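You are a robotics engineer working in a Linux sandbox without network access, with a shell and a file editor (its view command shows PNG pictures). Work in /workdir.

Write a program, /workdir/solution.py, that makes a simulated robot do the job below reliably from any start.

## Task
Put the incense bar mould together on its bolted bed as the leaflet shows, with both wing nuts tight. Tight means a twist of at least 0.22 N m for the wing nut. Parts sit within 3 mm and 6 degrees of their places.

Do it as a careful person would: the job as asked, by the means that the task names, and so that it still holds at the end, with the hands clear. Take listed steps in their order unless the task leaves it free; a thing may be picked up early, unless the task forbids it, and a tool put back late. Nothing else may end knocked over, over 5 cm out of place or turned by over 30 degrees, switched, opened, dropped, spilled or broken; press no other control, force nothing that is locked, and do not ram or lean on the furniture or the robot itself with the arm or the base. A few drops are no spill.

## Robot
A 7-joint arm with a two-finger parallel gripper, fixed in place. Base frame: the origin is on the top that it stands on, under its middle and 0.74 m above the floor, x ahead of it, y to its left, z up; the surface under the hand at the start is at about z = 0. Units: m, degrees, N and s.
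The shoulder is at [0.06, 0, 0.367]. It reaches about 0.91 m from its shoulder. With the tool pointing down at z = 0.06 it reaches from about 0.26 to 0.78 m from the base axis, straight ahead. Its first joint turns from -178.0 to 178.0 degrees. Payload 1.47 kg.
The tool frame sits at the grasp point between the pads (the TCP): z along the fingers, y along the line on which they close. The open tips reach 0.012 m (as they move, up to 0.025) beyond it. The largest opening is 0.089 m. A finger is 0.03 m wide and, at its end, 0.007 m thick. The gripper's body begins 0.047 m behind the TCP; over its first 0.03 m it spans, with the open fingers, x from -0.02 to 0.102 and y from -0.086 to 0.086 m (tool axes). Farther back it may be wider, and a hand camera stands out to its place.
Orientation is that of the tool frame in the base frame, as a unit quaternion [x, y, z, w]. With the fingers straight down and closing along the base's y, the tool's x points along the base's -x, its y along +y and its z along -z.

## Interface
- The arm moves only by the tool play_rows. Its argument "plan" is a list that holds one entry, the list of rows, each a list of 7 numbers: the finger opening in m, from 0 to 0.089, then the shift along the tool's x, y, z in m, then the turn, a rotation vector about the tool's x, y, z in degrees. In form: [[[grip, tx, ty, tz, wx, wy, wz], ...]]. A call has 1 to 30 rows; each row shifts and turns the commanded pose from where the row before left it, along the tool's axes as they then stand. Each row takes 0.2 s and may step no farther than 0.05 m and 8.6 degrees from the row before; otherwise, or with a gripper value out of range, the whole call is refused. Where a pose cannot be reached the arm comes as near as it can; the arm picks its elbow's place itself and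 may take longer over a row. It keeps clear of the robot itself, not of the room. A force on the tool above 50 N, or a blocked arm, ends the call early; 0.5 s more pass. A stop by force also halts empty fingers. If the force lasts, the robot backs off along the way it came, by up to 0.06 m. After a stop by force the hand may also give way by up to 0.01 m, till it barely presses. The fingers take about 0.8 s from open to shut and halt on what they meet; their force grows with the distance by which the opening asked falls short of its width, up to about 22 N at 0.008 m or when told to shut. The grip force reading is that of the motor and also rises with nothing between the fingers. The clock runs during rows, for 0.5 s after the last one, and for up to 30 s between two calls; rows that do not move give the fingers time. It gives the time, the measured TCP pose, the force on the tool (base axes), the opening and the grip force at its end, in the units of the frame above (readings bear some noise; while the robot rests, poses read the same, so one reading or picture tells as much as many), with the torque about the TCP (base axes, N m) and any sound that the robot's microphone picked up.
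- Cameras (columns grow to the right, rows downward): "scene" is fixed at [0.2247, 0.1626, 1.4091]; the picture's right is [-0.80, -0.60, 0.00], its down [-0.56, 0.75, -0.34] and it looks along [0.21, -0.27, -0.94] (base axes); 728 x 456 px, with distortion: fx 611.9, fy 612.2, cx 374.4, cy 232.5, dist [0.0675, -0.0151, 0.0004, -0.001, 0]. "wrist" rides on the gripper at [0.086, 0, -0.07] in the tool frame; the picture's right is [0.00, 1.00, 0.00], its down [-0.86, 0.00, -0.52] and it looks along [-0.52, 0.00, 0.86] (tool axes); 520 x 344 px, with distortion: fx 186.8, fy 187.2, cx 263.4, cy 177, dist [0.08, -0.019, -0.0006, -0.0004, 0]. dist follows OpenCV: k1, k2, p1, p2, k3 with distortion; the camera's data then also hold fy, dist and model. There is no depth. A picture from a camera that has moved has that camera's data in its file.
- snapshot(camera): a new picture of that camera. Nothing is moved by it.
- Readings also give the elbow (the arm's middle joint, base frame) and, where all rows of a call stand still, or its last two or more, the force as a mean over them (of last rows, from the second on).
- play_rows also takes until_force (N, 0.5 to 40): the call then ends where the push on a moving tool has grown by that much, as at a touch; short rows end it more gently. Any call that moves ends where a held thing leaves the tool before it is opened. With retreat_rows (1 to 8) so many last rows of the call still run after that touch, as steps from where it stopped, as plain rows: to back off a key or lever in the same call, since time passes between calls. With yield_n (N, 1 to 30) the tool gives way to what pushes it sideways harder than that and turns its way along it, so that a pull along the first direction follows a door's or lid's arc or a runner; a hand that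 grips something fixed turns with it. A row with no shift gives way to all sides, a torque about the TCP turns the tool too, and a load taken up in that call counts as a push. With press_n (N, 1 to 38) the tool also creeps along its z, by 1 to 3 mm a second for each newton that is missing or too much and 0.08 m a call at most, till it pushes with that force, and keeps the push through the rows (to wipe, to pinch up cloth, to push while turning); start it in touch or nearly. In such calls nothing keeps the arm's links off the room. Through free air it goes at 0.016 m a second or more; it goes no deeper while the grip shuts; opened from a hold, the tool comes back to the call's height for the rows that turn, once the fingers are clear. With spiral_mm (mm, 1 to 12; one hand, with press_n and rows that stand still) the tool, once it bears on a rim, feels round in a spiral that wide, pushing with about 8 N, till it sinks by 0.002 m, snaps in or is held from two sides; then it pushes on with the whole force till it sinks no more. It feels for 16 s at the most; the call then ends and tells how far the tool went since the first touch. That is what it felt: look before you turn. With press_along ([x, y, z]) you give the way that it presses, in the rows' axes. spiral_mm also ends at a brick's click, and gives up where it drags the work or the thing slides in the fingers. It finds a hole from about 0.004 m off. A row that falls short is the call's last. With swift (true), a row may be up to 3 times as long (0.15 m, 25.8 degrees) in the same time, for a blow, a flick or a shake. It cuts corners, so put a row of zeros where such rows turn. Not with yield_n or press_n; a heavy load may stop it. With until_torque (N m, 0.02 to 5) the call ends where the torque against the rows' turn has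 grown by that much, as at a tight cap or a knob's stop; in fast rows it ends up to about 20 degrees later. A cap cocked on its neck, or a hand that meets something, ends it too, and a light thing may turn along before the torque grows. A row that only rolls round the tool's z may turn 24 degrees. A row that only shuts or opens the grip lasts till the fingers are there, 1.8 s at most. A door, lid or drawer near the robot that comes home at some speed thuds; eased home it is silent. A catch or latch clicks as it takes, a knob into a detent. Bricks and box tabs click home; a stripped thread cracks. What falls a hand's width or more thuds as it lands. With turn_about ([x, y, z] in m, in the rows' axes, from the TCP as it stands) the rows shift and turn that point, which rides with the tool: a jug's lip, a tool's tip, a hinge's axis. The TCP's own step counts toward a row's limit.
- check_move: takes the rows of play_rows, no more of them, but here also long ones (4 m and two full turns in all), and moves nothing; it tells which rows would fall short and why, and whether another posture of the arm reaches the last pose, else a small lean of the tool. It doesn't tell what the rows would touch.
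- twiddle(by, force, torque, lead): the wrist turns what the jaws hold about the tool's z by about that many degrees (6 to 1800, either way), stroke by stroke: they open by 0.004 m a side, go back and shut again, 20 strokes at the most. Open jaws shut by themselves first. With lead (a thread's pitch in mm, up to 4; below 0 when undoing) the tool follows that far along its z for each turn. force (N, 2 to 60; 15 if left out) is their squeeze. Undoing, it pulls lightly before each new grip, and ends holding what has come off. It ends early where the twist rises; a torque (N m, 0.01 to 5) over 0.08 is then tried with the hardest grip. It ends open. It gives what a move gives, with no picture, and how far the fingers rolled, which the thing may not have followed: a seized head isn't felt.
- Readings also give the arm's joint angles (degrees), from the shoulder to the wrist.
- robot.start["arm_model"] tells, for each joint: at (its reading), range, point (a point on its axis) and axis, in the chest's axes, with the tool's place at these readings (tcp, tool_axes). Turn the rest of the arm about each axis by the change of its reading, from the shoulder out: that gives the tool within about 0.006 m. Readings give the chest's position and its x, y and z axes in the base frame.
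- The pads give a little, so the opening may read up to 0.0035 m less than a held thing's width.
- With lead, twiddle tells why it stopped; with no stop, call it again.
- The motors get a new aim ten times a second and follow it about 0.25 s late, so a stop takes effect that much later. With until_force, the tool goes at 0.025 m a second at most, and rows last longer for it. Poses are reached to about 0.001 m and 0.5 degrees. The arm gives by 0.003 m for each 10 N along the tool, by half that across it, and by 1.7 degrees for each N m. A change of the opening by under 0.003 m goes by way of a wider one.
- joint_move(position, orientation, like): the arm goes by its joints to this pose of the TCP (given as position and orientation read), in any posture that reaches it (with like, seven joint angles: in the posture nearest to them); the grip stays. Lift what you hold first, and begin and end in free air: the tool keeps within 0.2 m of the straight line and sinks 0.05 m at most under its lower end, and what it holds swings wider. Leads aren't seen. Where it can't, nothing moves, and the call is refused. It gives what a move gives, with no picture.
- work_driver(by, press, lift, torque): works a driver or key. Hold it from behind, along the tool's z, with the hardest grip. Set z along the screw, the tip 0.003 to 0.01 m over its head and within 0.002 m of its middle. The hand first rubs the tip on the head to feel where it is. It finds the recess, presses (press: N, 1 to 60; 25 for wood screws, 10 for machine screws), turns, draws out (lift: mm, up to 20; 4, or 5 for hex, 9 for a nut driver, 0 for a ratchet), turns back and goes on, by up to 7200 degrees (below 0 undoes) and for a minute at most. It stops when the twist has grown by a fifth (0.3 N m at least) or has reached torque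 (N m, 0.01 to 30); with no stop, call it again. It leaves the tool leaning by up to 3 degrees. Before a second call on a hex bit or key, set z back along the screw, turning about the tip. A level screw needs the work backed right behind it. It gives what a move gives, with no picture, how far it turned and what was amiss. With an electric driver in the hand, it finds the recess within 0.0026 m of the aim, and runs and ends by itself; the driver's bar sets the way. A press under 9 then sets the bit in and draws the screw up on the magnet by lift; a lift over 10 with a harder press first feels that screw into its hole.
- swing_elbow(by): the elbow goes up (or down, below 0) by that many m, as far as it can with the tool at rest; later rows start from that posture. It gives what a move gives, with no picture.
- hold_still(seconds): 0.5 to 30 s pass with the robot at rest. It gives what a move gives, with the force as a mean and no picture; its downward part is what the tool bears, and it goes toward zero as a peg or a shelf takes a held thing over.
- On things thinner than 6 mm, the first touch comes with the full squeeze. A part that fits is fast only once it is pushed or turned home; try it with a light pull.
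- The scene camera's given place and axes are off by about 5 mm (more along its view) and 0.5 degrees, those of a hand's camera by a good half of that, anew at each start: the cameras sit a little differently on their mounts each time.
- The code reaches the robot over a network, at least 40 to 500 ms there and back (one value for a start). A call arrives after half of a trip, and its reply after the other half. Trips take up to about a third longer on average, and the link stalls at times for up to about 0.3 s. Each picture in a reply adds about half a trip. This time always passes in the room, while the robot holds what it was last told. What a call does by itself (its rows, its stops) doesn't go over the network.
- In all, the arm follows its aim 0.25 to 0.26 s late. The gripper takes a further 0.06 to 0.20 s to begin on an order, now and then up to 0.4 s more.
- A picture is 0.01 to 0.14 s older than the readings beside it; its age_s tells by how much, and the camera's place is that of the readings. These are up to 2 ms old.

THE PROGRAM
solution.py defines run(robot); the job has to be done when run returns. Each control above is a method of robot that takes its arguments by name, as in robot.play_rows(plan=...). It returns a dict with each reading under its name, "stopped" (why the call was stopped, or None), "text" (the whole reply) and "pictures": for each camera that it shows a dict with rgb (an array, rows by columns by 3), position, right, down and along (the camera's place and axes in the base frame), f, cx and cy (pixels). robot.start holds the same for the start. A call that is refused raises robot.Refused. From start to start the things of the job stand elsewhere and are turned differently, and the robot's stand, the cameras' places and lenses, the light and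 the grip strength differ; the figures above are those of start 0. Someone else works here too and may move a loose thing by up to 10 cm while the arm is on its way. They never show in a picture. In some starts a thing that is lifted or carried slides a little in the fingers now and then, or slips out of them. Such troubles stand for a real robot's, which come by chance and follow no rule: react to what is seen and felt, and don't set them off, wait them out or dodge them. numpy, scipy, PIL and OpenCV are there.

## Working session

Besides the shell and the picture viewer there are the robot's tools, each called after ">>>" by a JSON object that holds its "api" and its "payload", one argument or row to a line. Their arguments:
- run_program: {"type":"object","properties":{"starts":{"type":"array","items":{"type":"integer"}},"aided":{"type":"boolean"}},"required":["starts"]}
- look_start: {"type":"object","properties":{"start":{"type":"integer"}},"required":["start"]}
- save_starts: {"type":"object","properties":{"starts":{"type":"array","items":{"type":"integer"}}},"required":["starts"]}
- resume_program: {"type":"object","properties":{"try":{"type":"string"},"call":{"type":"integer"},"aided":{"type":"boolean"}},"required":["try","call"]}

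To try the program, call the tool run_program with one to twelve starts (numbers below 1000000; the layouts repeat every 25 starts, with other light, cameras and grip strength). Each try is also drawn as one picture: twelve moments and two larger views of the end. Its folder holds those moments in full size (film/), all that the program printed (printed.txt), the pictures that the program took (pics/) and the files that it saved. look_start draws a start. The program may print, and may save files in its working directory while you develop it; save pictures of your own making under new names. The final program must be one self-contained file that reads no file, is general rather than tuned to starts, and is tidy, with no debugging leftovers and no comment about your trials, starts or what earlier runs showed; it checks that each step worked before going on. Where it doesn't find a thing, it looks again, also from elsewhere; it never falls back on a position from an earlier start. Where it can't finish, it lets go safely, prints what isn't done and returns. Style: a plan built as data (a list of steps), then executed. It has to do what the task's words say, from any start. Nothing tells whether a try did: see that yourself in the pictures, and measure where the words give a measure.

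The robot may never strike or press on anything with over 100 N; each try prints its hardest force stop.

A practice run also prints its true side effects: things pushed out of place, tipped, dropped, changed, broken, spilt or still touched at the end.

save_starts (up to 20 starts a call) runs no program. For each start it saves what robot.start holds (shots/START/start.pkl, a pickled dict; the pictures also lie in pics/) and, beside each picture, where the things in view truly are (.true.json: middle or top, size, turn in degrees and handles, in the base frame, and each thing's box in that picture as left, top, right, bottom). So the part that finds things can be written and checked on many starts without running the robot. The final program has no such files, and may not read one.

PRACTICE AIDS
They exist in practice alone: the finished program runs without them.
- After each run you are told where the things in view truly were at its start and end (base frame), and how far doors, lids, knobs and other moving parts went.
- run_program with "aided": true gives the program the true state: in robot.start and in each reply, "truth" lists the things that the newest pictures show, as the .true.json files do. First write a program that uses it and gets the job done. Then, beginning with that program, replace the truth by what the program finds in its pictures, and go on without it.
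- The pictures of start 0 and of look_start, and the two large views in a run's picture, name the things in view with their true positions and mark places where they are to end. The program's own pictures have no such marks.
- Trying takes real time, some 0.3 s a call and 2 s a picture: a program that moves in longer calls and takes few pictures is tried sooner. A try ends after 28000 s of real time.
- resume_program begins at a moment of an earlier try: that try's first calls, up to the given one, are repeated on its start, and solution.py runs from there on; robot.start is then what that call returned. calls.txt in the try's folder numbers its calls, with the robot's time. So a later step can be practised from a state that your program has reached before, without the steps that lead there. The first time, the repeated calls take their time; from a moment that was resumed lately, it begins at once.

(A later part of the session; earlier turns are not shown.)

```bash
cd /workdir && ls && wc -l src/* && cat src/a_base.py src/b_shapes.py
```

```text
dev
mk.sh
pics
runs
shots
solution.py
src
src_old
start0
  103 src/a_base.py
  202 src/b_shapes.py
   98 src/c_view.py
  172 src/d_fit.py
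   79 src/e_bed.py
   96 src/e_locate.py
  156 src/f_arm.py
  294 src/g_bench.py
   98 src/h_grasp.py
  465 src/i_work.py
   24 src/z_run.txt
 1787 total
"""Assembles the incense bar mould on its bolted bed, in the order of its leaflet.

All seeing is done with the wrist camera: known shapes are fitted to its pictures, on the
table, in the fingers and again in their seats. Poses are 4x4 matrices in metres; the
drawings of the parts and of the hand are in millimetres.
"""
import itertools
from dataclasses import dataclass, field

import cv2
import numpy as np
from scipy import ndimage
from scipy.optimize import least_squares
from scipy.spatial import cKDTree
from scipy.spatial.transform import Rotation

MM = 0.001
UP = np.array([0.0, 0.0, 1.0])


class Setback(Exception):
    """A step went wrong in a way that another attempt may mend."""


class Impasse(Exception):
    """A step cannot be done."""


# ---------------------------------------------------------------- poses

def pose(xyz=(0, 0, 0), yaw=0.0, pitch=0.0, roll=0.0):
    T = np.eye(4)
    T[:3, :3] = Rotation.from_euler("ZYX", [yaw, pitch, roll], degrees=True).as_matrix()
    T[:3, 3] = xyz
    return T


def motion(v):
    """The pose for a shift v[:3] (m) and a rotation vector v[3:] (rad)."""
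    T = np.eye(4)
    T[:3, :3] = Rotation.from_rotvec(v[3:6]).as_matrix()
    T[:3, 3] = v[:3]
    return T


def as_motion(T):
    return np.r_[T[:3, 3], Rotation.from_matrix(T[:3, :3]).as_rotvec()]


def inv(T):
    return np.linalg.inv(T)


def apply(T, points):
    return np.asarray(points) @ T[:3, :3].T + T[:3, 3]


def raised(T, dz):
    return pose((0, 0, dz)) @ T


def yaw_of(T):
    return np.degrees(np.arctan2(T[1, 0], T[0, 0]))


def tilt_of(T):
    """The angle between a pose's z and the upright."""
    return np.degrees(np.arccos(np.clip(T[2, 2], -1, 1)))


def wrap(angle, period=360.0):
    return (angle + period / 2) % period - period / 2


def angle_between(A, B):
    return np.degrees(np.linalg.norm(as_motion(inv(A) @ B)[3:]))


def distance(A, B):
    return np.linalg.norm(A[:3, 3] - B[:3, 3])


def swing(a, b):
    """The shortest turn that brings the unit vector a onto b, as a rotation vector."""
    axis = np.cross(a, b)
    sine = np.linalg.norm(axis)
    return axis * np.arctan2(sine, np.dot(a, b)) / max(sine, 1e-12)


def turn(vector):
    return motion(np.r_[0, 0, 0, vector])


def backed(hand, gap):
    """The hand's pose, drawn back along its fingers."""
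    return hand @ pose((0, 0, -gap))


def hand_pose(xyz, yaw, lean=0.0):
    """Fingers down, the camera's side towards yaw; a lean swings the tips to that side."""
    return pose(xyz, yaw, -lean, 180.0)


# ---------------------------------------------------------------- drawings (mm)

def boxes(*spans):
    """Boxes given as (x0, x1, y0, y1, z0, z1), as an array of low and high corners in metres."""
    return np.sort(np.array(spans, float).reshape(-1, 3, 2), axis=2).transpose(0, 2, 1) * MM


def circle(x, y, radius, z, count=12):
    """A closed line, anticlockwise from above; a negative radius makes it run the other way."""
    turns = np.sign(radius) * np.linspace(0, 2 * np.pi, count + 1)
    return np.c_[x + abs(radius) * np.cos(turns), y + abs(radius) * np.sin(turns), np.full(count + 1, z)]


def depth_in(solids, points):
    """How far each point lies outside the nearest of these boxes; below zero inside one."""
    q = abs(points[:, None] - solids.mean(axis=1)) - (solids[:, 1] - solids[:, 0]) / 2
    return (np.linalg.norm(np.maximum(q, 0), axis=2) + np.minimum(q.max(axis=2), 0)).min(axis=1)


def blocked(solids, eye, points):
    """Whether one of the boxes stands between the eye and each point."""
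    rays = points - eye
    t = (solids - eye)[None] / np.where(abs(rays) < 1e-9, 1e-9, rays)[:, None, None]
    enter, leave = t.min(axis=2).max(axis=2), t.max(axis=2).min(axis=2)
    end = 1 - 1.5 * MM / np.linalg.norm(rays, axis=1)[:, None]
    return ((enter < leave) & (leave > 0) & (enter < end)).any(axis=1)


def corners(solids):
    return np.array([np.where(pick, high, low) for low, high in solids for pick in np.ndindex(2, 2, 2)])


def skin(solids, pitch=5 * MM):
    """Points all over the surfaces of these boxes."""
    points = []
    for low, high in solids:
        axes = [np.linspace(a, b, int(np.ceil((b - a) / pitch)) + 1) for a, b in zip(low, high)]
        grid = np.stack(np.meshgrid(*axes), -1).reshape(-1, 3)
        points.append(grid[((grid == low) | (grid == high)).any(axis=1)])
    return np.vstack(points)


def tip_depth(opening):
    """How far the fingertips reach beyond the TCP; they swing on links."""
    link = 56.7 * MM
    return 25.5 * MM - link + np.sqrt(link ** 2 - (opening / 2 - 8 * MM) ** 2)


def hand_solids(opening):
    """The fingers, their links, the gripper's body and the camera, in the tool frame."""
    w, tip = max(opening, 0.0) / 2 / MM, tip_depth(opening) / MM
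    finger = [(15, w, w + 7, 15, 0), (15, w, w + 13, 42, 15), (17, w, w + 19, 60, 42),
              (20, w - np.clip(w / 3 - 3, 0, 6), w + 30, 75, 55), (20, w, w + 42, 105, 68)]
    return boxes(*[(-x, x, side * y0, side * y1, tip - z0, tip - z1)
                   for x, y0, y1, z0, z1 in finger for side in (1, -1)],
                 (-27, 27, -52, 52, -80, -47), (-42, 42, -52, 52, -290, -80), (-58, -30, -30, 30, -125, -85),
                 (76, 112, -16, 16, -108, -66), (38, 90, -12, 12, -135, -90))


SHOULDER = np.array([0.06, 0.0, 0.367])
STAND = boxes((-140, 150, -135, 220, 57, 110), (-100, 100, -100, 100, 0, 57))
WIDEST = 0.089

BOLT_RADIUS = 6.5 * MM
BOLTS = np.array([(x, y, 15.0) for x in (113, -113) for y in (60.5, -60.5)]) * MM
PIN_TIPS = np.array([(x, y, 40.3) for x in (99, -99) for y in (18, -18)]) * MM
COLLARS = np.array([(0, 56, 75), (0, -56, 75)]) * MM
PLATE = boxes((-125, 125, -72.5, 72.5, 0, 12))
POSTS = boxes(*[(x - 6, x + 6, y - 6, y + 6, 10, z) for x, y, z in BOLTS / MM],
              *[(x - 2.5, x + 2.5, y - 2.5, y + 2.5, 10, z) for x, y, z in PIN_TIPS / MM],
              *[(-7.5, 7.5, y - 7.5, y + 7.5, 10, z) for _, y, z in COLLARS / MM],
              *[(-4, 4, y - 4, y + 4, z, 97.5) for _, y, z in COLLARS / MM])
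REST = boxes((-62, 62, -25, 25, -14, -1))


def rack_solids(y0, y1):
    """The rack's floor and its two rows of pegs, from y0 to y1."""
    return boxes((-65, 65, y0, y1, 0, 8), (42, 62, y0, y1, 8, 18), (-62, -42, y0, y1, 8, 18))


def oblong(x0, x1, half, z):
    """The outline of a level face from x0 to x1."""
    return [(x0, -half, z), (x1, -half, z), (x1, half, z), (x0, half, z), (x0, -half, z)]


def both_ends(*lines):
    return [np.array(line) * flip for line in lines for flip in ([1, 1, 1], [-1, -1, 1])]


def top(*lines):
    return [((0, 0, 1), line) for line in lines]


def bottom(*lines):
    return [((0, 0, -1), line[::-1]) for line in lines]


def flank(y, *right):
    """The face at this y, from the right half (x, z) of its outline, which runs upwards."""
    line = [(x, y, z) for x, z in right] + [(-x, y, z) for x, z in right[::-1]] + [(right[0][0], y, right[0][1])]
    return [((0, np.sign(y), 0), line[::-1] if y > 0 else line)]


def flanks(half, *right):
    return flank(half, *right) + flank(-half, *right)


def comb_plan(z, slot):
    line = [(-36, -12), (36, -12), (36, 12)]
    for x in (27, 9, -9, -27):
        line += [(x + slot / 2, 12), (x + slot / 2, 4), (x - slot / 2, 4), (x - slot / 2, 12)]
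    return [(x, y, z) for x, y in line + [(-36, 12), (-36, -12)]], circle(18, -4, -3.5, z), circle(-18, -4, -3.5, z)


def comb_teeth():
    tooth = np.array(flank(12, (6.5, 0), (6.5, 24), (5.2, 30))[0][1])
    return [((0, 1, 0), np.clip(tooth + (x, 0, 0), -36, 36)) for x in (-36, -18, 0, 18, 36)]


def wings():
    blade = [(8.2, 3), (11.5, 3), (20.3, 14), (20.3, 18.7), (17.5, 21.3), (12.5, 21.3), (8.2, 13)]
    lines = [[(x, -2.1, z) for x, z in blade], [(-x, -2.1, z) for x, z in blade[::-1]],
             [(-4, -7.8, 0), (4, -7.8, 0)], [(4, -7.8, 11.3), (-4, -7.8, 11.3)]]
    return [((0, -side, 0), np.array(line) * [side, side, 1]) for line in lines for side in (1, -1)]


@dataclass(eq=False)
class Shape:
    """A kind of thing. Its origin is the middle of its underside, and x runs along it."""
    name: str
    paint: tuple            # colour of a face that looks up, where the table is (100, 100, 100)
    solids: np.ndarray
    faces: list             # (normal, outline); outlines run anticlockwise, seen from outside
    blocks: np.ndarray = None   # what the fingers may take it by, if not its solids
    levels: tuple = (0,)    # heights at which it may stand at first
    period: int = 180       # the turn about z after which it looks the same
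    reversible: bool = False    # whether it is the same upside down
    lax: float = 0          # the tilt from which it still falls upright
    width: float = 0        # across y, where the fingers take it to its seat
    spare: float = 0        # how much wider they open on their way
    tips: tuple = (0,)      # how far above its underside the fingertips may be then
    offsets: tuple = (0,)   # and how far along it from its middle
    entry: float = 0        # how far above its seat it meets the pins, slots or studs
    slotted: bool = False   # whether it has to go in between the two combs

    def __post_init__(self):
        points, tangents, normals = [], [], []
        for normal, line in self.faces:
            for a, b in itertools.pairwise(np.array(line, float)):
                length = np.linalg.norm(b - a)
                count = max(1, round(length / (1.2 if length < 20 else 3.0)))
                points += [a + (b - a) * (k + 0.5) / count for k in range(count)]
                tangents += [(b - a) / length] * count
                normals += [normal] * count
        self.rim, self.tangents, self.normals = np.array(points) * MM, np.array(tangents), np.array(normals, float)
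        self.inward = np.cross(self.normals, self.tangents)
        lengthwise = abs(self.tangents[:, 0]) > 0.7
        self.blocks = self.solids if self.blocks is None else self.blocks
        self.size = np.ptp(corners(self.solids), axis=0)
        self.middle = corners(self.solids[:1]).mean(axis=0)
        self.sides, self.weight, outlines = np.unique(self.normals, axis=0), np.ones(len(self.rim)), []
        for normal in self.sides:
            face = (self.normals == normal).all(axis=1)
            self.weight[face & ~lengthwise] = max(1.0, 0.4 * (face & lengthwise).sum() / (face & ~lengthwise).sum())
            share = np.cumsum(self.weight * face)
            few = np.searchsorted(share, (np.arange(40) + 0.5) / 40 * share[-1])
            outlines.append(np.vstack([self.rim[few] - self.middle, self.tangents[few]]))
        self.outlines = np.array(outlines, np.float32)     # for each side: 40 points of its rim, then their tangents
        self.skin = skin(self.solids, max(4 * MM, self.size[0] / 40))


LINER = Shape("liner", (185, 180, 171), boxes((-110, 110, -30, 30, 0, 6)),
              top(oblong(-110, 110, 30, 6), *both_ends(circle(99, 18, -3.5, 6), circle(99, -18, -3.5, 6))),
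              levels=(14, 0), reversible=True, lax=25,
              width=60, spare=16, tips=(-1, 1.2), offsets=(36, 45, 60, -36), entry=28.5)
COMB = Shape("end comb", (72, 95, 135), boxes((-36, 36, -12, 12, 0, 30)),
             top(*comb_plan(30, 7.6)) + bottom(*comb_plan(0, 5)) + flank(-12, (36, 0), (36, 30)) + comb_teeth(),
             period=360, lax=12, width=24, spare=14, tips=(13, 19), offsets=(0, 18, -18), entry=22.5)
WALL = Shape("wall", (175, 170, 163), boxes((-90, 90, -2, 2, 0, 30)),
             top(oblong(-89, 89, 2, 30)) + flanks(2, (90, 0), (90, 30)),
             levels=(8,), reversible=True,
             width=4, spare=10, tips=(17, 21), offsets=(0, 12, 28, 45), entry=30, slotted=True)
RAMMER = Shape("rammer", (152, 118, 78),
               boxes((-82, 82, -6.5, 6.5, 0, 22), (-24, 24, -6.5, 6.5, 22, 26), (-18, 18, -6.5, 6.5, 26, 47)),
               top(oblong(-18, 18, 6.5, 47), *both_ends([(18, -6.5, 30), *oblong(30, 82, 6.5, 22)[:4], (18, 6.5, 30)]))
               + flanks(6.5, (82, 0), (82, 22), (30, 22), (18, 30), (18, 47)) + bottom(oblong(-82, 82, 6.5, 0)),
               levels=(8, 0), width=13, spare=12, tips=(34,), entry=30, slotted=True)
BAR = Shape("press bar", (138, 65, 59), boxes((-72, 72, -15, 15, 0, 12)),
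            top(oblong(-72, 72, 15, 12), *both_ends(circle(56, 0, -4.8, 12))) + flanks(15, (72, 0), (72, 12)),
            reversible=True, lax=45, width=30, spare=14, tips=(2.5,), offsets=(0, 15, -15, 30, -30), entry=22.5)
NUT = Shape("wing nut", (165, 140, 75),
            boxes((-7, 7, -7, 7, 0, 11), (9, 20, -2.1, 2.1, 6, 21), (-20, -9, -2.1, 2.1, 6, 21)),
            top(circle(0, 0, -4.45, 11.3, 16),
                *both_ends(circle(0, 0, 8.25, 11.3, 24)[2:11], oblong(12, 17.5, 2.1, 21.3)))
            + wings() + bottom(circle(0, 0, -4.45, 0, 16), *both_ends(circle(0, 0, 8.25, 0, 24)[2:11], [(9, -2.1, 3), (20, -2.1, 14), (20, 2.1, 14), (9, 2.1, 3)])),
            blocks=boxes((-5, 5, -8.2, 8.2, 0, 11), (-20.5, 20.5, -2.1, 2.1, 12, 20)),
            lax=30, width=4.2, spare=14, tips=(13,), entry=10.5)
LEAFLET = Shape("leaflet", (165, 160, 152),
                boxes(*[(-210, 210, 0.53 * z + 1, 0.53 * z + 3, z - 11, z) for z in range(11, 265, 11)]),
                top([(-210, 140, 264), (-210, 0, 0), (210, 0, 0), (210, 140, 264)]), period=360)
```

```bash
cd /workdir && cat src/f_arm.py src/g_bench.py
```

```text
# ---------------------------------------------------------------- the arm

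def wrist_state(hand):
    """For a hand pose with the elbow up: the shoulder-to-wrist distance, and the last joint's angle."""
    flange = hand[:3, 3] - 0.247 * hand[:3, 2] - SHOULDER
    outward = flange * [1, 1, 0]
    outward = outward - (outward @ hand[:3, 2]) * hand[:3, 2]
    outward /= np.linalg.norm(outward)
    roll = np.degrees(np.arctan2(-outward @ hand[:3, 1], outward @ hand[:3, 0]))
    return np.linalg.norm(flange - 0.076 * outward), roll


def strain(hand):
    """0 for a pose that the arm reaches with ease, growing towards its limits and infinite beyond."""
    span, roll = wrist_state(hand)
    if not 0.148 < span < 0.642 or abs(roll) > 163:
        return np.inf
    return 60 * max(0.18 - span, span - 0.60, 0) + max(abs(roll) - 120, 0) / 20


def gaze(target, height, yaw, lean=0.0):
    """The hand pose from which the camera, at this height, shows the target clear of the fingers."""
    hand = hand_pose((0, 0, 0), yaw, lean)
    ray = hand[:3, :3] @ [-0.3, 0, 1]
    hand[:3, 3] = target + ray * (height - target[2]) / ray[2] - (hand @ MOUNT)[:3, 3]
    return hand


def overhead(target, height):
    """A gaze with the camera's side away from the robot, leaning as the distance needs."""
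    radius = np.linalg.norm(target[:2] - SHOULDER[:2])
    return gaze(target, height, azimuth(pose(target)), np.interp(radius, [0.15, 0.35, 0.55, 0.8], [-5, 15, 20, 38]))


def azimuth(T):
    return np.degrees(np.arctan2(T[1, 3] - SHOULDER[1], T[0, 3] - SHOULDER[0]))


def polar(hand):
    """A hand pose as seen from the shoulder: radius, azimuth, height, yaw, and its lean as a rotation vector."""
    local = pose(yaw=-azimuth(hand)) @ hand
    lean = swing(-UP, local[:3, 2])
    radius = np.linalg.norm(hand[:2, 3] - SHOULDER[:2])
    return np.r_[radius, azimuth(hand), hand[2, 3], yaw_of(turn(-lean) @ local), lean]


def aloft(hand):
    """A pose in the free air over the bench, with the bearing and the roll of this one."""
    _, bearing, _, yaw, *_ = polar(hand)
    return pose(SHOULDER * [1, 1, 0], bearing) @ hand_pose((0.42, 0, 0.33), yaw)


def sweep(A, B, fineness=1):
    """Poses from A to B round the shoulder, turning the way that the last joint's range allows."""
    def cartesian(v):
        turned = motion(np.r_[v[0], 0, v[2], v[4:]]) @ hand_pose((0, 0, 0), v[3])
        return pose(SHOULDER * [1, 1, 0], v[1]) @ turned

    a, b = polar(A), polar(B)
    change = abs(b - a)
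    length = np.linalg.norm([change[0], max(a[0], b[0]) * np.radians(change[1]), change[2]])
    leaning = np.linalg.norm(change[4:]) + np.radians(change[1]) * max(np.linalg.norm(a[4:]), np.linalg.norm(b[4:]))
    angle = abs(b[1] + b[3] - a[1] - a[3]) + np.degrees(leaning)
    count = fineness * int(np.ceil(max(length / 0.035, angle / 7.5, 1)))
    return [cartesian(a + (b - a) * k / count) for k in range(1, count + 1)]


def line(A, B, step=0.03, angle=8.0):
    """Poses on the straight way from A to B."""
    v = as_motion(inv(A) @ B)
    count = int(np.ceil(max(np.linalg.norm(v[:3]) / step, np.degrees(np.linalg.norm(v[3:])) / angle, 1)))
    return [A @ motion(v * k / count) for k in range(1, count + 1)]


class Arm:
    """Moves the hand through absolute poses, and keeps the newest readings."""

    def __init__(self, robot):
        self.robot = robot
        self.lens = Lens()
        self.grip = WIDEST
        self.holding = 0.0      # the width of what the fingers carry
        self.bias = np.zeros(3)
        self.looks = 0
        self.read(robot.start)

    def read(self, reply):
        self.reply = reply
        self.hand = np.eye(4)
        self.hand[:3, :3] = Rotation.from_quat(reply["orientation"]).as_matrix()
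        self.hand[:3, 3] = reply["position"] + self.bias
        self.opening = reply["width"]
        self.force, self.torque = np.array(reply["ft_force"]), np.array(reply["ft_torque"])
        return reply.get("stopped")

    def call(self, control, **arguments):
        try:
            return getattr(self.robot, control)(**arguments)
        except self.robot.Refused as refusal:
            raise Setback(f"the robot refused a move ({refusal})") from refusal

    def play(self, rows, **options):
        """Plays rows of steps with the present grip; gives the reason if they were stopped."""
        for first in range(0, len(rows), 30):
            plan = [[self.grip, *map(float, row)] for row in rows[first:first + 30]]
            stopped = self.read(self.call("play_rows", plan=[plan], **options))
            if self.holding and self.opening < max(self.holding - 4 * MM, 1.5 * MM):
                self.holding = 0.0
                raise Setback("the part has slipped in the fingers or out of them")
            if stopped:
                return stopped
        return None

    def follow(self, poses, rest=0, **options):
        steps = [as_motion(inv(a) @ b) for a, b in zip([self.hand] + poses, poses)]
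        rows = [np.r_[v[:3], np.degrees(v[3:])] for v in steps] + [np.zeros(6)] * rest
        return self.play(rows, **options)

    def move(self, goal, step=0.03, **options):
        return self.follow(line(self.hand, goal, step), **options)

    def lift(self, dz, step=0.02, **options):
        return self.move(raised(self.hand, dz), step, **options)

    def settle(self, goal, point=(0, 0, 0)):
        """Brings a point of the hand level over its goal. The arm stops on a grid, so it goes by whole steps."""
        for _ in range(4):
            angles = np.degrees(as_motion(inv(self.hand) @ goal)[3:])
            angles = np.where(abs(angles) > 0.33, np.round(angles * 2) / 2, 0)
            aim = self.hand @ turn(np.radians(angles))
            shift = (apply(goal, point) - apply(aim, point)) / MM
            shift = np.where(abs(shift) > [0.6, 0.6, 1.2], np.round(shift), 0)
            if not angles.any() and not shift.any():
                return
            if self.move(pose(shift * MM) @ aim, step=0.01, rest=1):
                raise Setback("the hand met something")

    def set_grip(self, opening):
        self.grip, self.holding = float(np.clip(opening, 0.0, WIDEST)), 0.0
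        self.play([np.zeros(6)] * 2)

    def unfold(self, goal):
        """Goes to goal by the joints, into the posture with the elbow up."""
        like = [azimuth(goal), 0.0, 0.0, 125.0, 0.0, 45.0, wrist_state(goal)[1]]
        self.read(self.call("joint_move", position=goal[:3, 3].tolist(), like=[float(q) for q in like],
                            orientation=Rotation.from_matrix(goal[:3, :3]).as_quat().tolist()))

    def look(self):
        """A new picture. Its camera data also tell the hand's pose more finely than the readings."""
        view = View(self.call("snapshot", camera="wrist")["pictures"]["wrist"], self.lens, self.opening)
        self.looks += 1
        self.bias += (view.hand[:3, 3] - self.reply["position"] - self.bias) / min(self.looks, 8)
        self.hand = view.hand.copy()
        return view


# ---------------------------------------------------------------- the bench

STOCK = {LINER: 1, COMB: 2, WALL: 4, RAMMER: 3, BAR: 1, NUT: 2}
STATIONS = [(0, 0), (-0.25, 0), (0.28, 0), (-0.25, -0.14), (0, -0.14), (0.33, -0.14), (0.3, 0.15), (0, 0.15), (-0.2, 0.1)]
SURE = 0.8
CELL = 4 * MM
PLAN_VIEW = np.stack(np.meshgrid(np.arange(-0.6, 1.2, CELL), np.arange(-1.0, 1.0, CELL), 0.0, indexing="ij"), -1)[:, :, 0]


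def cells(points):
    """The indices of these points in a plan view of the table."""
    index = np.round((points[..., :2] - PLAN_VIEW[0, 0, :2]) / CELL).astype(int)
    return tuple(np.moveaxis(np.clip(index, 0, np.array(PLAN_VIEW.shape[:2]) - 1), -1, 0))


@dataclass(eq=False)
class Part:
    shape: Shape
    pose: np.ndarray
    fallen: bool = False
    views: list = field(default_factory=list)   # if it lies anyhow: the pictures that tell how
    seat: np.ndarray = None     # its seat, once it is in it
    held: np.ndarray = None     # its pose in the hand, while it is held
    gripped: np.ndarray = None  # the same, when the fingers shut


def overlap(shape, A, B):
    """Whether two parts of this shape would share more room than they do by touching."""
    return np.mean(depth_in(shape.solids, apply(inv(A) @ B, shape.skin * [1, 0, 1])) < 0.5 * MM) > 0.15


def gaps(solids, T, clouds):
    """The gaps between boxes at the pose T and the table, and then each of these clouds of points."""
    tips = corners(solids)
    low, high = tips.min(axis=0) - 0.01, tips.max(axis=0) + 0.01
    found = [apply(T, tips)[:, 2].min()]
    for points in clouds:
        points = (points - T[:3, 3]) @ T[:3, :3]
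        points = points[((points > low) & (points < high)).all(axis=1)]
        if len(points):
            found.append(depth_in(solids, points).min())
    return np.array(found)


def clear_of_stand(hand, body):
    """The hand's pose, moved outwards until these points of it can rise past the stand's plate."""
    for shift in np.arange(0, 0.16, 0.01):
        moved = pose(pose(yaw=azimuth(hand))[:3, 0] * shift) @ hand
        points = apply(moved, body)
        if not ((points > STAND[0, 0] - [0.004, 0.004, 1]) & (points < STAND[0, 1] + 0.004)).all(axis=1).any():
            break
    return moved


def over_roof(route, body, roof):
    """Hand poses along this route that keep these points of the hand over the roof; they rise once and sink once."""
    way = route[:1] + [T for a, b in itertools.pairwise(route) for T in sweep(a, b, 3)]
    planned = np.array([T[2, 3] for T in way])
    need = planned + [(roof[cells(points)] - points[:, 2]).max() for points in (apply(T, body) for T in way)]
    need = np.maximum(ndimage.maximum_filter1d(need, 7), planned)
    heights = np.minimum(np.maximum.accumulate(need), np.maximum.accumulate(need[::-1])[::-1])
    return [raised(T, dz) for T, dz in zip(way, heights - planned)][::3]


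class Bench:
    """What is known of the bed and the things around it, and the way through them."""

    def __init__(self, arm):
        self.arm = arm
        self.bed = None
        self.parts = []
        self.lost = []          # parts that are no longer where they were
        self.phantoms = []      # poses at which a part seemed to lie, but did not
        self.bare = np.zeros(PLAN_VIEW.shape[:2], bool)
        self.rng = np.random.default_rng(0)
        self.fixtures = {}
        self.fix("stand", pose(), STAND, 10 * MM)

    def fix(self, name, T, solids, pitch=4 * MM):
        self.fixtures[name] = (T, solids, apply(T, skin(solids, pitch)))

    def things(self, skip=None):
        """(pose, boxes, points on their surface) of all that is known to stand on the table."""
        parts = [(part.pose, part.shape.solids, apply(part.pose, part.shape.skin))
                 for part in self.parts if part is not skip]
        return [*self.fixtures.values(), *parts]

    def clouds(self, T, skip=None, radius=0.3):
        """The surface points of each thing, as far as they are near this pose."""
        near = [points[np.linalg.norm(points - T[:3, 3], axis=1) < radius] for *_, points in self.things(skip)]
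        return [points for points in near if len(points)]

    def screens(self, T, skip=None):
        """The things that may hide a part at this pose."""
        near = [other for other in self.parts if other is not skip and distance(other.pose, T) < 0.2]
        return [(self.bed, POSTS)] + [(other.pose, other.shape.solids) for other in near]

    def relief(self, skip=None):
        """A plan view of how high things stand."""
        points = np.vstack([points for *_, points in self.things(skip)])
        heights = np.zeros(PLAN_VIEW.shape[:2], np.float32)
        np.maximum.at(heights, cells(points), points[:, 2])
        return heights

    def loose(self, shape):
        return [part for part in self.parts if part.shape is shape and part.seat is None]

    def neighbours(self, part):
        """The loose parts that may keep the fingers from this one."""
        points = apply(part.pose, part.shape.skin)
        return [other for other in self.parts if other is not part and other.seat is None
                and depth_in(other.shape.solids, apply(inv(other.pose), points)).min() < 0.025]

    def lose(self, part, phantom=False):
        self.parts.remove(part)
        self.lost.append(part)
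        self.phantoms += [part.pose] * phantom

    # moving about

    def travel(self, goal, load=None, down=True):
        """Takes the hand to the goal, or over it, as low as the things on the way allow.

        A load may come in lengthwise, if that keeps it lower than the straight way does.
        """
        arm = self.arm
        body = skin(hand_solids(max(arm.grip, arm.opening)), 8 * MM)
        if load:
            body = np.vstack([body, apply(load.held, load.shape.skin)])
        disc = cv2.getStructuringElement(cv2.MORPH_ELLIPSE, (7, 7))
        roof = np.maximum(cv2.dilate(self.relief(load), disc), 22 * MM) + 11 * MM
        first, last = clear_of_stand(arm.hand, body), clear_of_stand(goal, body)
        routes = [[first, last]]
        if load:
            ahead = (last @ load.held)[:3, 0] * [1, 1, 0] * (load.shape.size[0] / 2 + 0.035)
            vias = [clear_of_stand(pose(side * ahead) @ last, body) for side in (1, -1)]
            routes += [[first, via, last] for via in vias if strain(via) < np.inf]
        way = min((over_roof(route, body, roof) for route in routes),
                  key=lambda way: sum(T[2, 3] ** 2 for T in way))
        stops = [first] * 2 * bool(distance(arm.hand, first)) + way[:1] * 2 * bool(distance(first, way[0])) + way[1:]
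        if not down or distance(way[-1], goal) < 1 * MM:
            goal = way[-1]
        else:
            stops += [way[-1]] + [last] * 2 * bool(distance(last, goal)) + [goal]
        poses = [T for a, b in zip([arm.hand] + stops, stops) for T in line(a, b, 0.02 if load else 0.036)]
        stopped = arm.follow(poses, rest=1)
        if not stopped and distance(arm.hand, goal) > 6 * MM:
            stopped = arm.move(goal, rest=1)
        if stopped or down and (distance(arm.hand, goal) > 6 * MM or angle_between(arm.hand, goal) > 3):
            raise Setback(f"the hand did not get there ({stopped or 'out of reach'})")

    def approach(self, goal, down=True):
        """Takes the empty hand there by way of the free air, where the arm sets its straying elbow upright again."""
        self.travel(aloft(self.arm.hand), down=False)
        if self.arm.hand[2, 3] > 0.25:
            self.arm.unfold(aloft(goal))
        self.travel(goal, down=down)

    def view_of(self, point, height=0.40):
        self.approach(overhead(point, height), down=False)
        return self.arm.look()

    # finding things

    def find_bed(self):
        """Looks round from high up until two pictures agree on the bed; gives the pictures."""
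        arm = self.arm
        arm.lift(max(0.38 - arm.hand[2, 3], 0))
        rounds = itertools.product((0.41, 0.55, 0.3), (-20, 35, -45, 60, 10, -80, 95))
        for count, (radius, bearing) in enumerate(rounds):
            goal = overhead(apply(pose(SHOULDER * [1, 1, 0], bearing), (radius, 0, 0)), 0.48)
            if count == 0:
                arm.unfold(goal)
            arm.follow(sweep(arm.hand, goal), rest=1)
            first = arm.look()
            guess = spot_bed(first)
            if guess is not None:
                arm.follow(sweep(arm.hand, overhead(guess[:3, 3], 0.41)), rest=1)
                second = arm.look()
                self.bed = spot_bed(second)
                if self.bed is not None and distance(self.bed, guess) < 0.02:
                    return [first, second]
        raise Setback("the bed is not to be seen")

    def take_stock(self):
        """Finds the bed, the leaflet and the parts, and calibrates the camera on the bed."""
        arm, lens = self.arm, self.arm.lens
        views = self.find_bed()
        table = apply(self.bed, [(x * MM, y * MM, 0) for x in range(-200, 200, 10) for y in range(-200, 200, 10)])
        lens.gain = 100 / np.median(sample(views[1].raw, views[1].project(table)), axis=0)
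        views += [self.view_of(apply(self.bed, (x, y, 0))) for x, y in STATIONS[1:3]]
        self.bed, _ = calibrate(views, self.bed, lens)
        leaflets = [found for view in views for found in detect(LEAFLET, view, 2) if found.seen > 0.3]
        if leaflets:
            leaflet = max(leaflets, key=lambda found: found.match)
            self.fix("leaflet", leaflet.pose, LEAFLET.solids + np.array([[-8], [8]]) * MM, 11 * MM)
        close = []
        for bearing, height in ((130, 0.26), (45, 0.22), (-45, 0.3), (-130, 0.24)):
            self.travel(gaze(self.bed[:3, 3], height, azimuth(self.bed) + bearing), down=False)
            close.append(arm.look())
        self.bed, misfit = calibrate(views + close, self.bed, lens)
        if misfit > 0.6:
            raise Setback("the pictures do not agree on the bed")
        self.fix("plate", self.bed, PLATE)
        self.fix("posts", self.bed, POSTS)
        for view in views + close:
            colours, pixels = colours_at(view, view.project(PLAN_VIEW)), view.project(PLAN_VIEW)
            grey = (np.ptp(colours, axis=2) < 14) & (abs(colours.mean(axis=2) - 100) < 30)
            self.bare |= grey & view.in_frame(pixels, 35)
        for shape in STOCK:
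            self.gather(shape, views[1:])
        self.add_supports()

    def is_new(self, shape, T):
        """Whether a part at this pose would be on the bench, and none of those that are known."""
        known = [part for part in self.parts if part.shape is shape]
        x, y, _ = apply(inv(self.bed), T[:3, 3])
        return (len(known) < STOCK[shape] and -0.44 < x < 0.55 and abs(y) < 0.4
                and not any(overlap(shape, part.pose, T) for part in known))

    def gather(self, shape, views):
        """Adds the upright parts of this shape that the pictures show."""
        fits = [found for view in views for found in detect(shape, view, STOCK[shape] + 2)]
        for found in sorted(fits, key=lambda found: -found.match - 0.2 * found.seen):
            if found.match > SURE and found.seen > 0.6 and self.is_new(shape, found.pose):
                self.parts.append(Part(shape, found.pose))

    def add_supports(self):
        """Adds the liner's rest and the rack, which are known by the parts that stand on them."""
        liners, walls, rammers = ([part.pose for part in self.loose(shape) if part.pose[2, 3] > 4 * MM]
                                  for shape in (LINER, WALL, RAMMER))
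        if liners:
            self.fix("rest", liners[0], REST)
        if walls:
            floor = pose(np.mean(walls, axis=0)[:3, 3] * [1, 1, 0], yaw_of(walls[0]))
            side = sum((inv(floor) @ T)[1, 3] for T in rammers)
            self.fix("rack", floor, rack_solids(-66 if side > 0 else -183, 66 if side < 0 else 183))

    def look_round(self, point, height):
        """Pictures of this place from the left, from the robot's side and from the right."""
        views = []
        for bearing, lean in ((80, -3), (0, 32), (-80, -3)):
            ways = [(abs(yaw) / 20 + abs(tip) / 8, gaze(point, height, azimuth(pose(point)) + bearing + yaw, lean + tip))
                    for yaw in (0, 20, -20, 40, -40) for tip in (0, 10, -10, -20, -35)]
            go = self.travel if views else self.approach
            go(min(ways, key=lambda way: way[0] + min(strain(way[1]), 99))[1], down=False)
            views.append(self.arm.look())
        return views

    def appraise(self, shape, T, views):
        """Fits a part that seems to lie at T; gives how credible that is, and the part."""
        screens = self.screens(T)
        found = fit(shape, plainest(shape, T), views, ANYHOW, 2.5, screens)
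        part, merit = Part(shape, plainest(shape, found.pose), True, list(views)), found.match
        level = min(np.array([0, 12, 18]) * MM, key=lambda level: abs(level - found.pose[2, 3]))
        if tilt_of(found.pose) < 15 and abs(level - found.pose[2, 3]) < 3 * MM:
            upright = fit(shape, pose((*found.pose[:2, 3], level), yaw_of(found.pose)), views, ON_TABLE, 2.5, screens)
            if upright.match > found.match - 0.04 and angle_between(upright.pose, found.pose) * shape.size[0] < 0.6:
                part = Part(shape, upright.pose, True)
        doubts = sum(distance(T, part.pose) < 8 * MM and angle_between(T, part.pose) < 20 for T in self.phantoms)
        merit -= absurdity(shape, part.pose, self.things()) + max(0.7 - found.seen, 0) + 0.15 * doubts
        return merit * self.is_new(shape, part.pose), part

    def recover(self, shape, expected, height=0.28):
        """Looks for a part that lies anyhow near this pose; tells whether one was found."""
        views = self.look_round(apply(expected, shape.middle) * [1, 1, 0] + [0, 0, 0.025], height)
        for part in self.loose(shape):
            found = fit(shape, part.pose, views, ANYHOW if part.views else ON_TABLE, 5, self.screens(part.pose, part))
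            if found.match > SURE and found.seen > 0.6:
                part.pose = found.pose
        guesses = likely_poses(shape, views, self.parts, expected, self.rng)
        merit, part = max((self.appraise(shape, T, views) for T in guesses), key=lambda pair: pair[0])
        if merit > 0.55:
            self.parts.append(part)
        return merit > 0.55

    def find_lost(self):
        """Looks for each lost part where it was last, and then all round there."""
        while self.lost:
            part = self.lost[-1]
            for x, y, height in [(0, 0, 0.28), (0, 0, 0.2), *circle(0, 0, 0.12, 0.25, 5)[1:]]:
                if self.recover(part.shape, pose((x, y, 0)) @ part.pose, height):
                    break
            self.lost.remove(part)

    def search(self, shape):
        """Looks from one place after another until a loose part of this shape is known."""
        for anyhow, (x, y) in itertools.product((False, True), STATIONS):
            if self.loose(shape):
                return
            place = self.bed @ pose((x, y, 0))
            self.recover(shape, place) if anyhow else self.gather(shape, [self.view_of(place[:3, 3])])
        if not self.loose(shape):
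            raise Impasse(f"no {shape.name} is to be seen")
```

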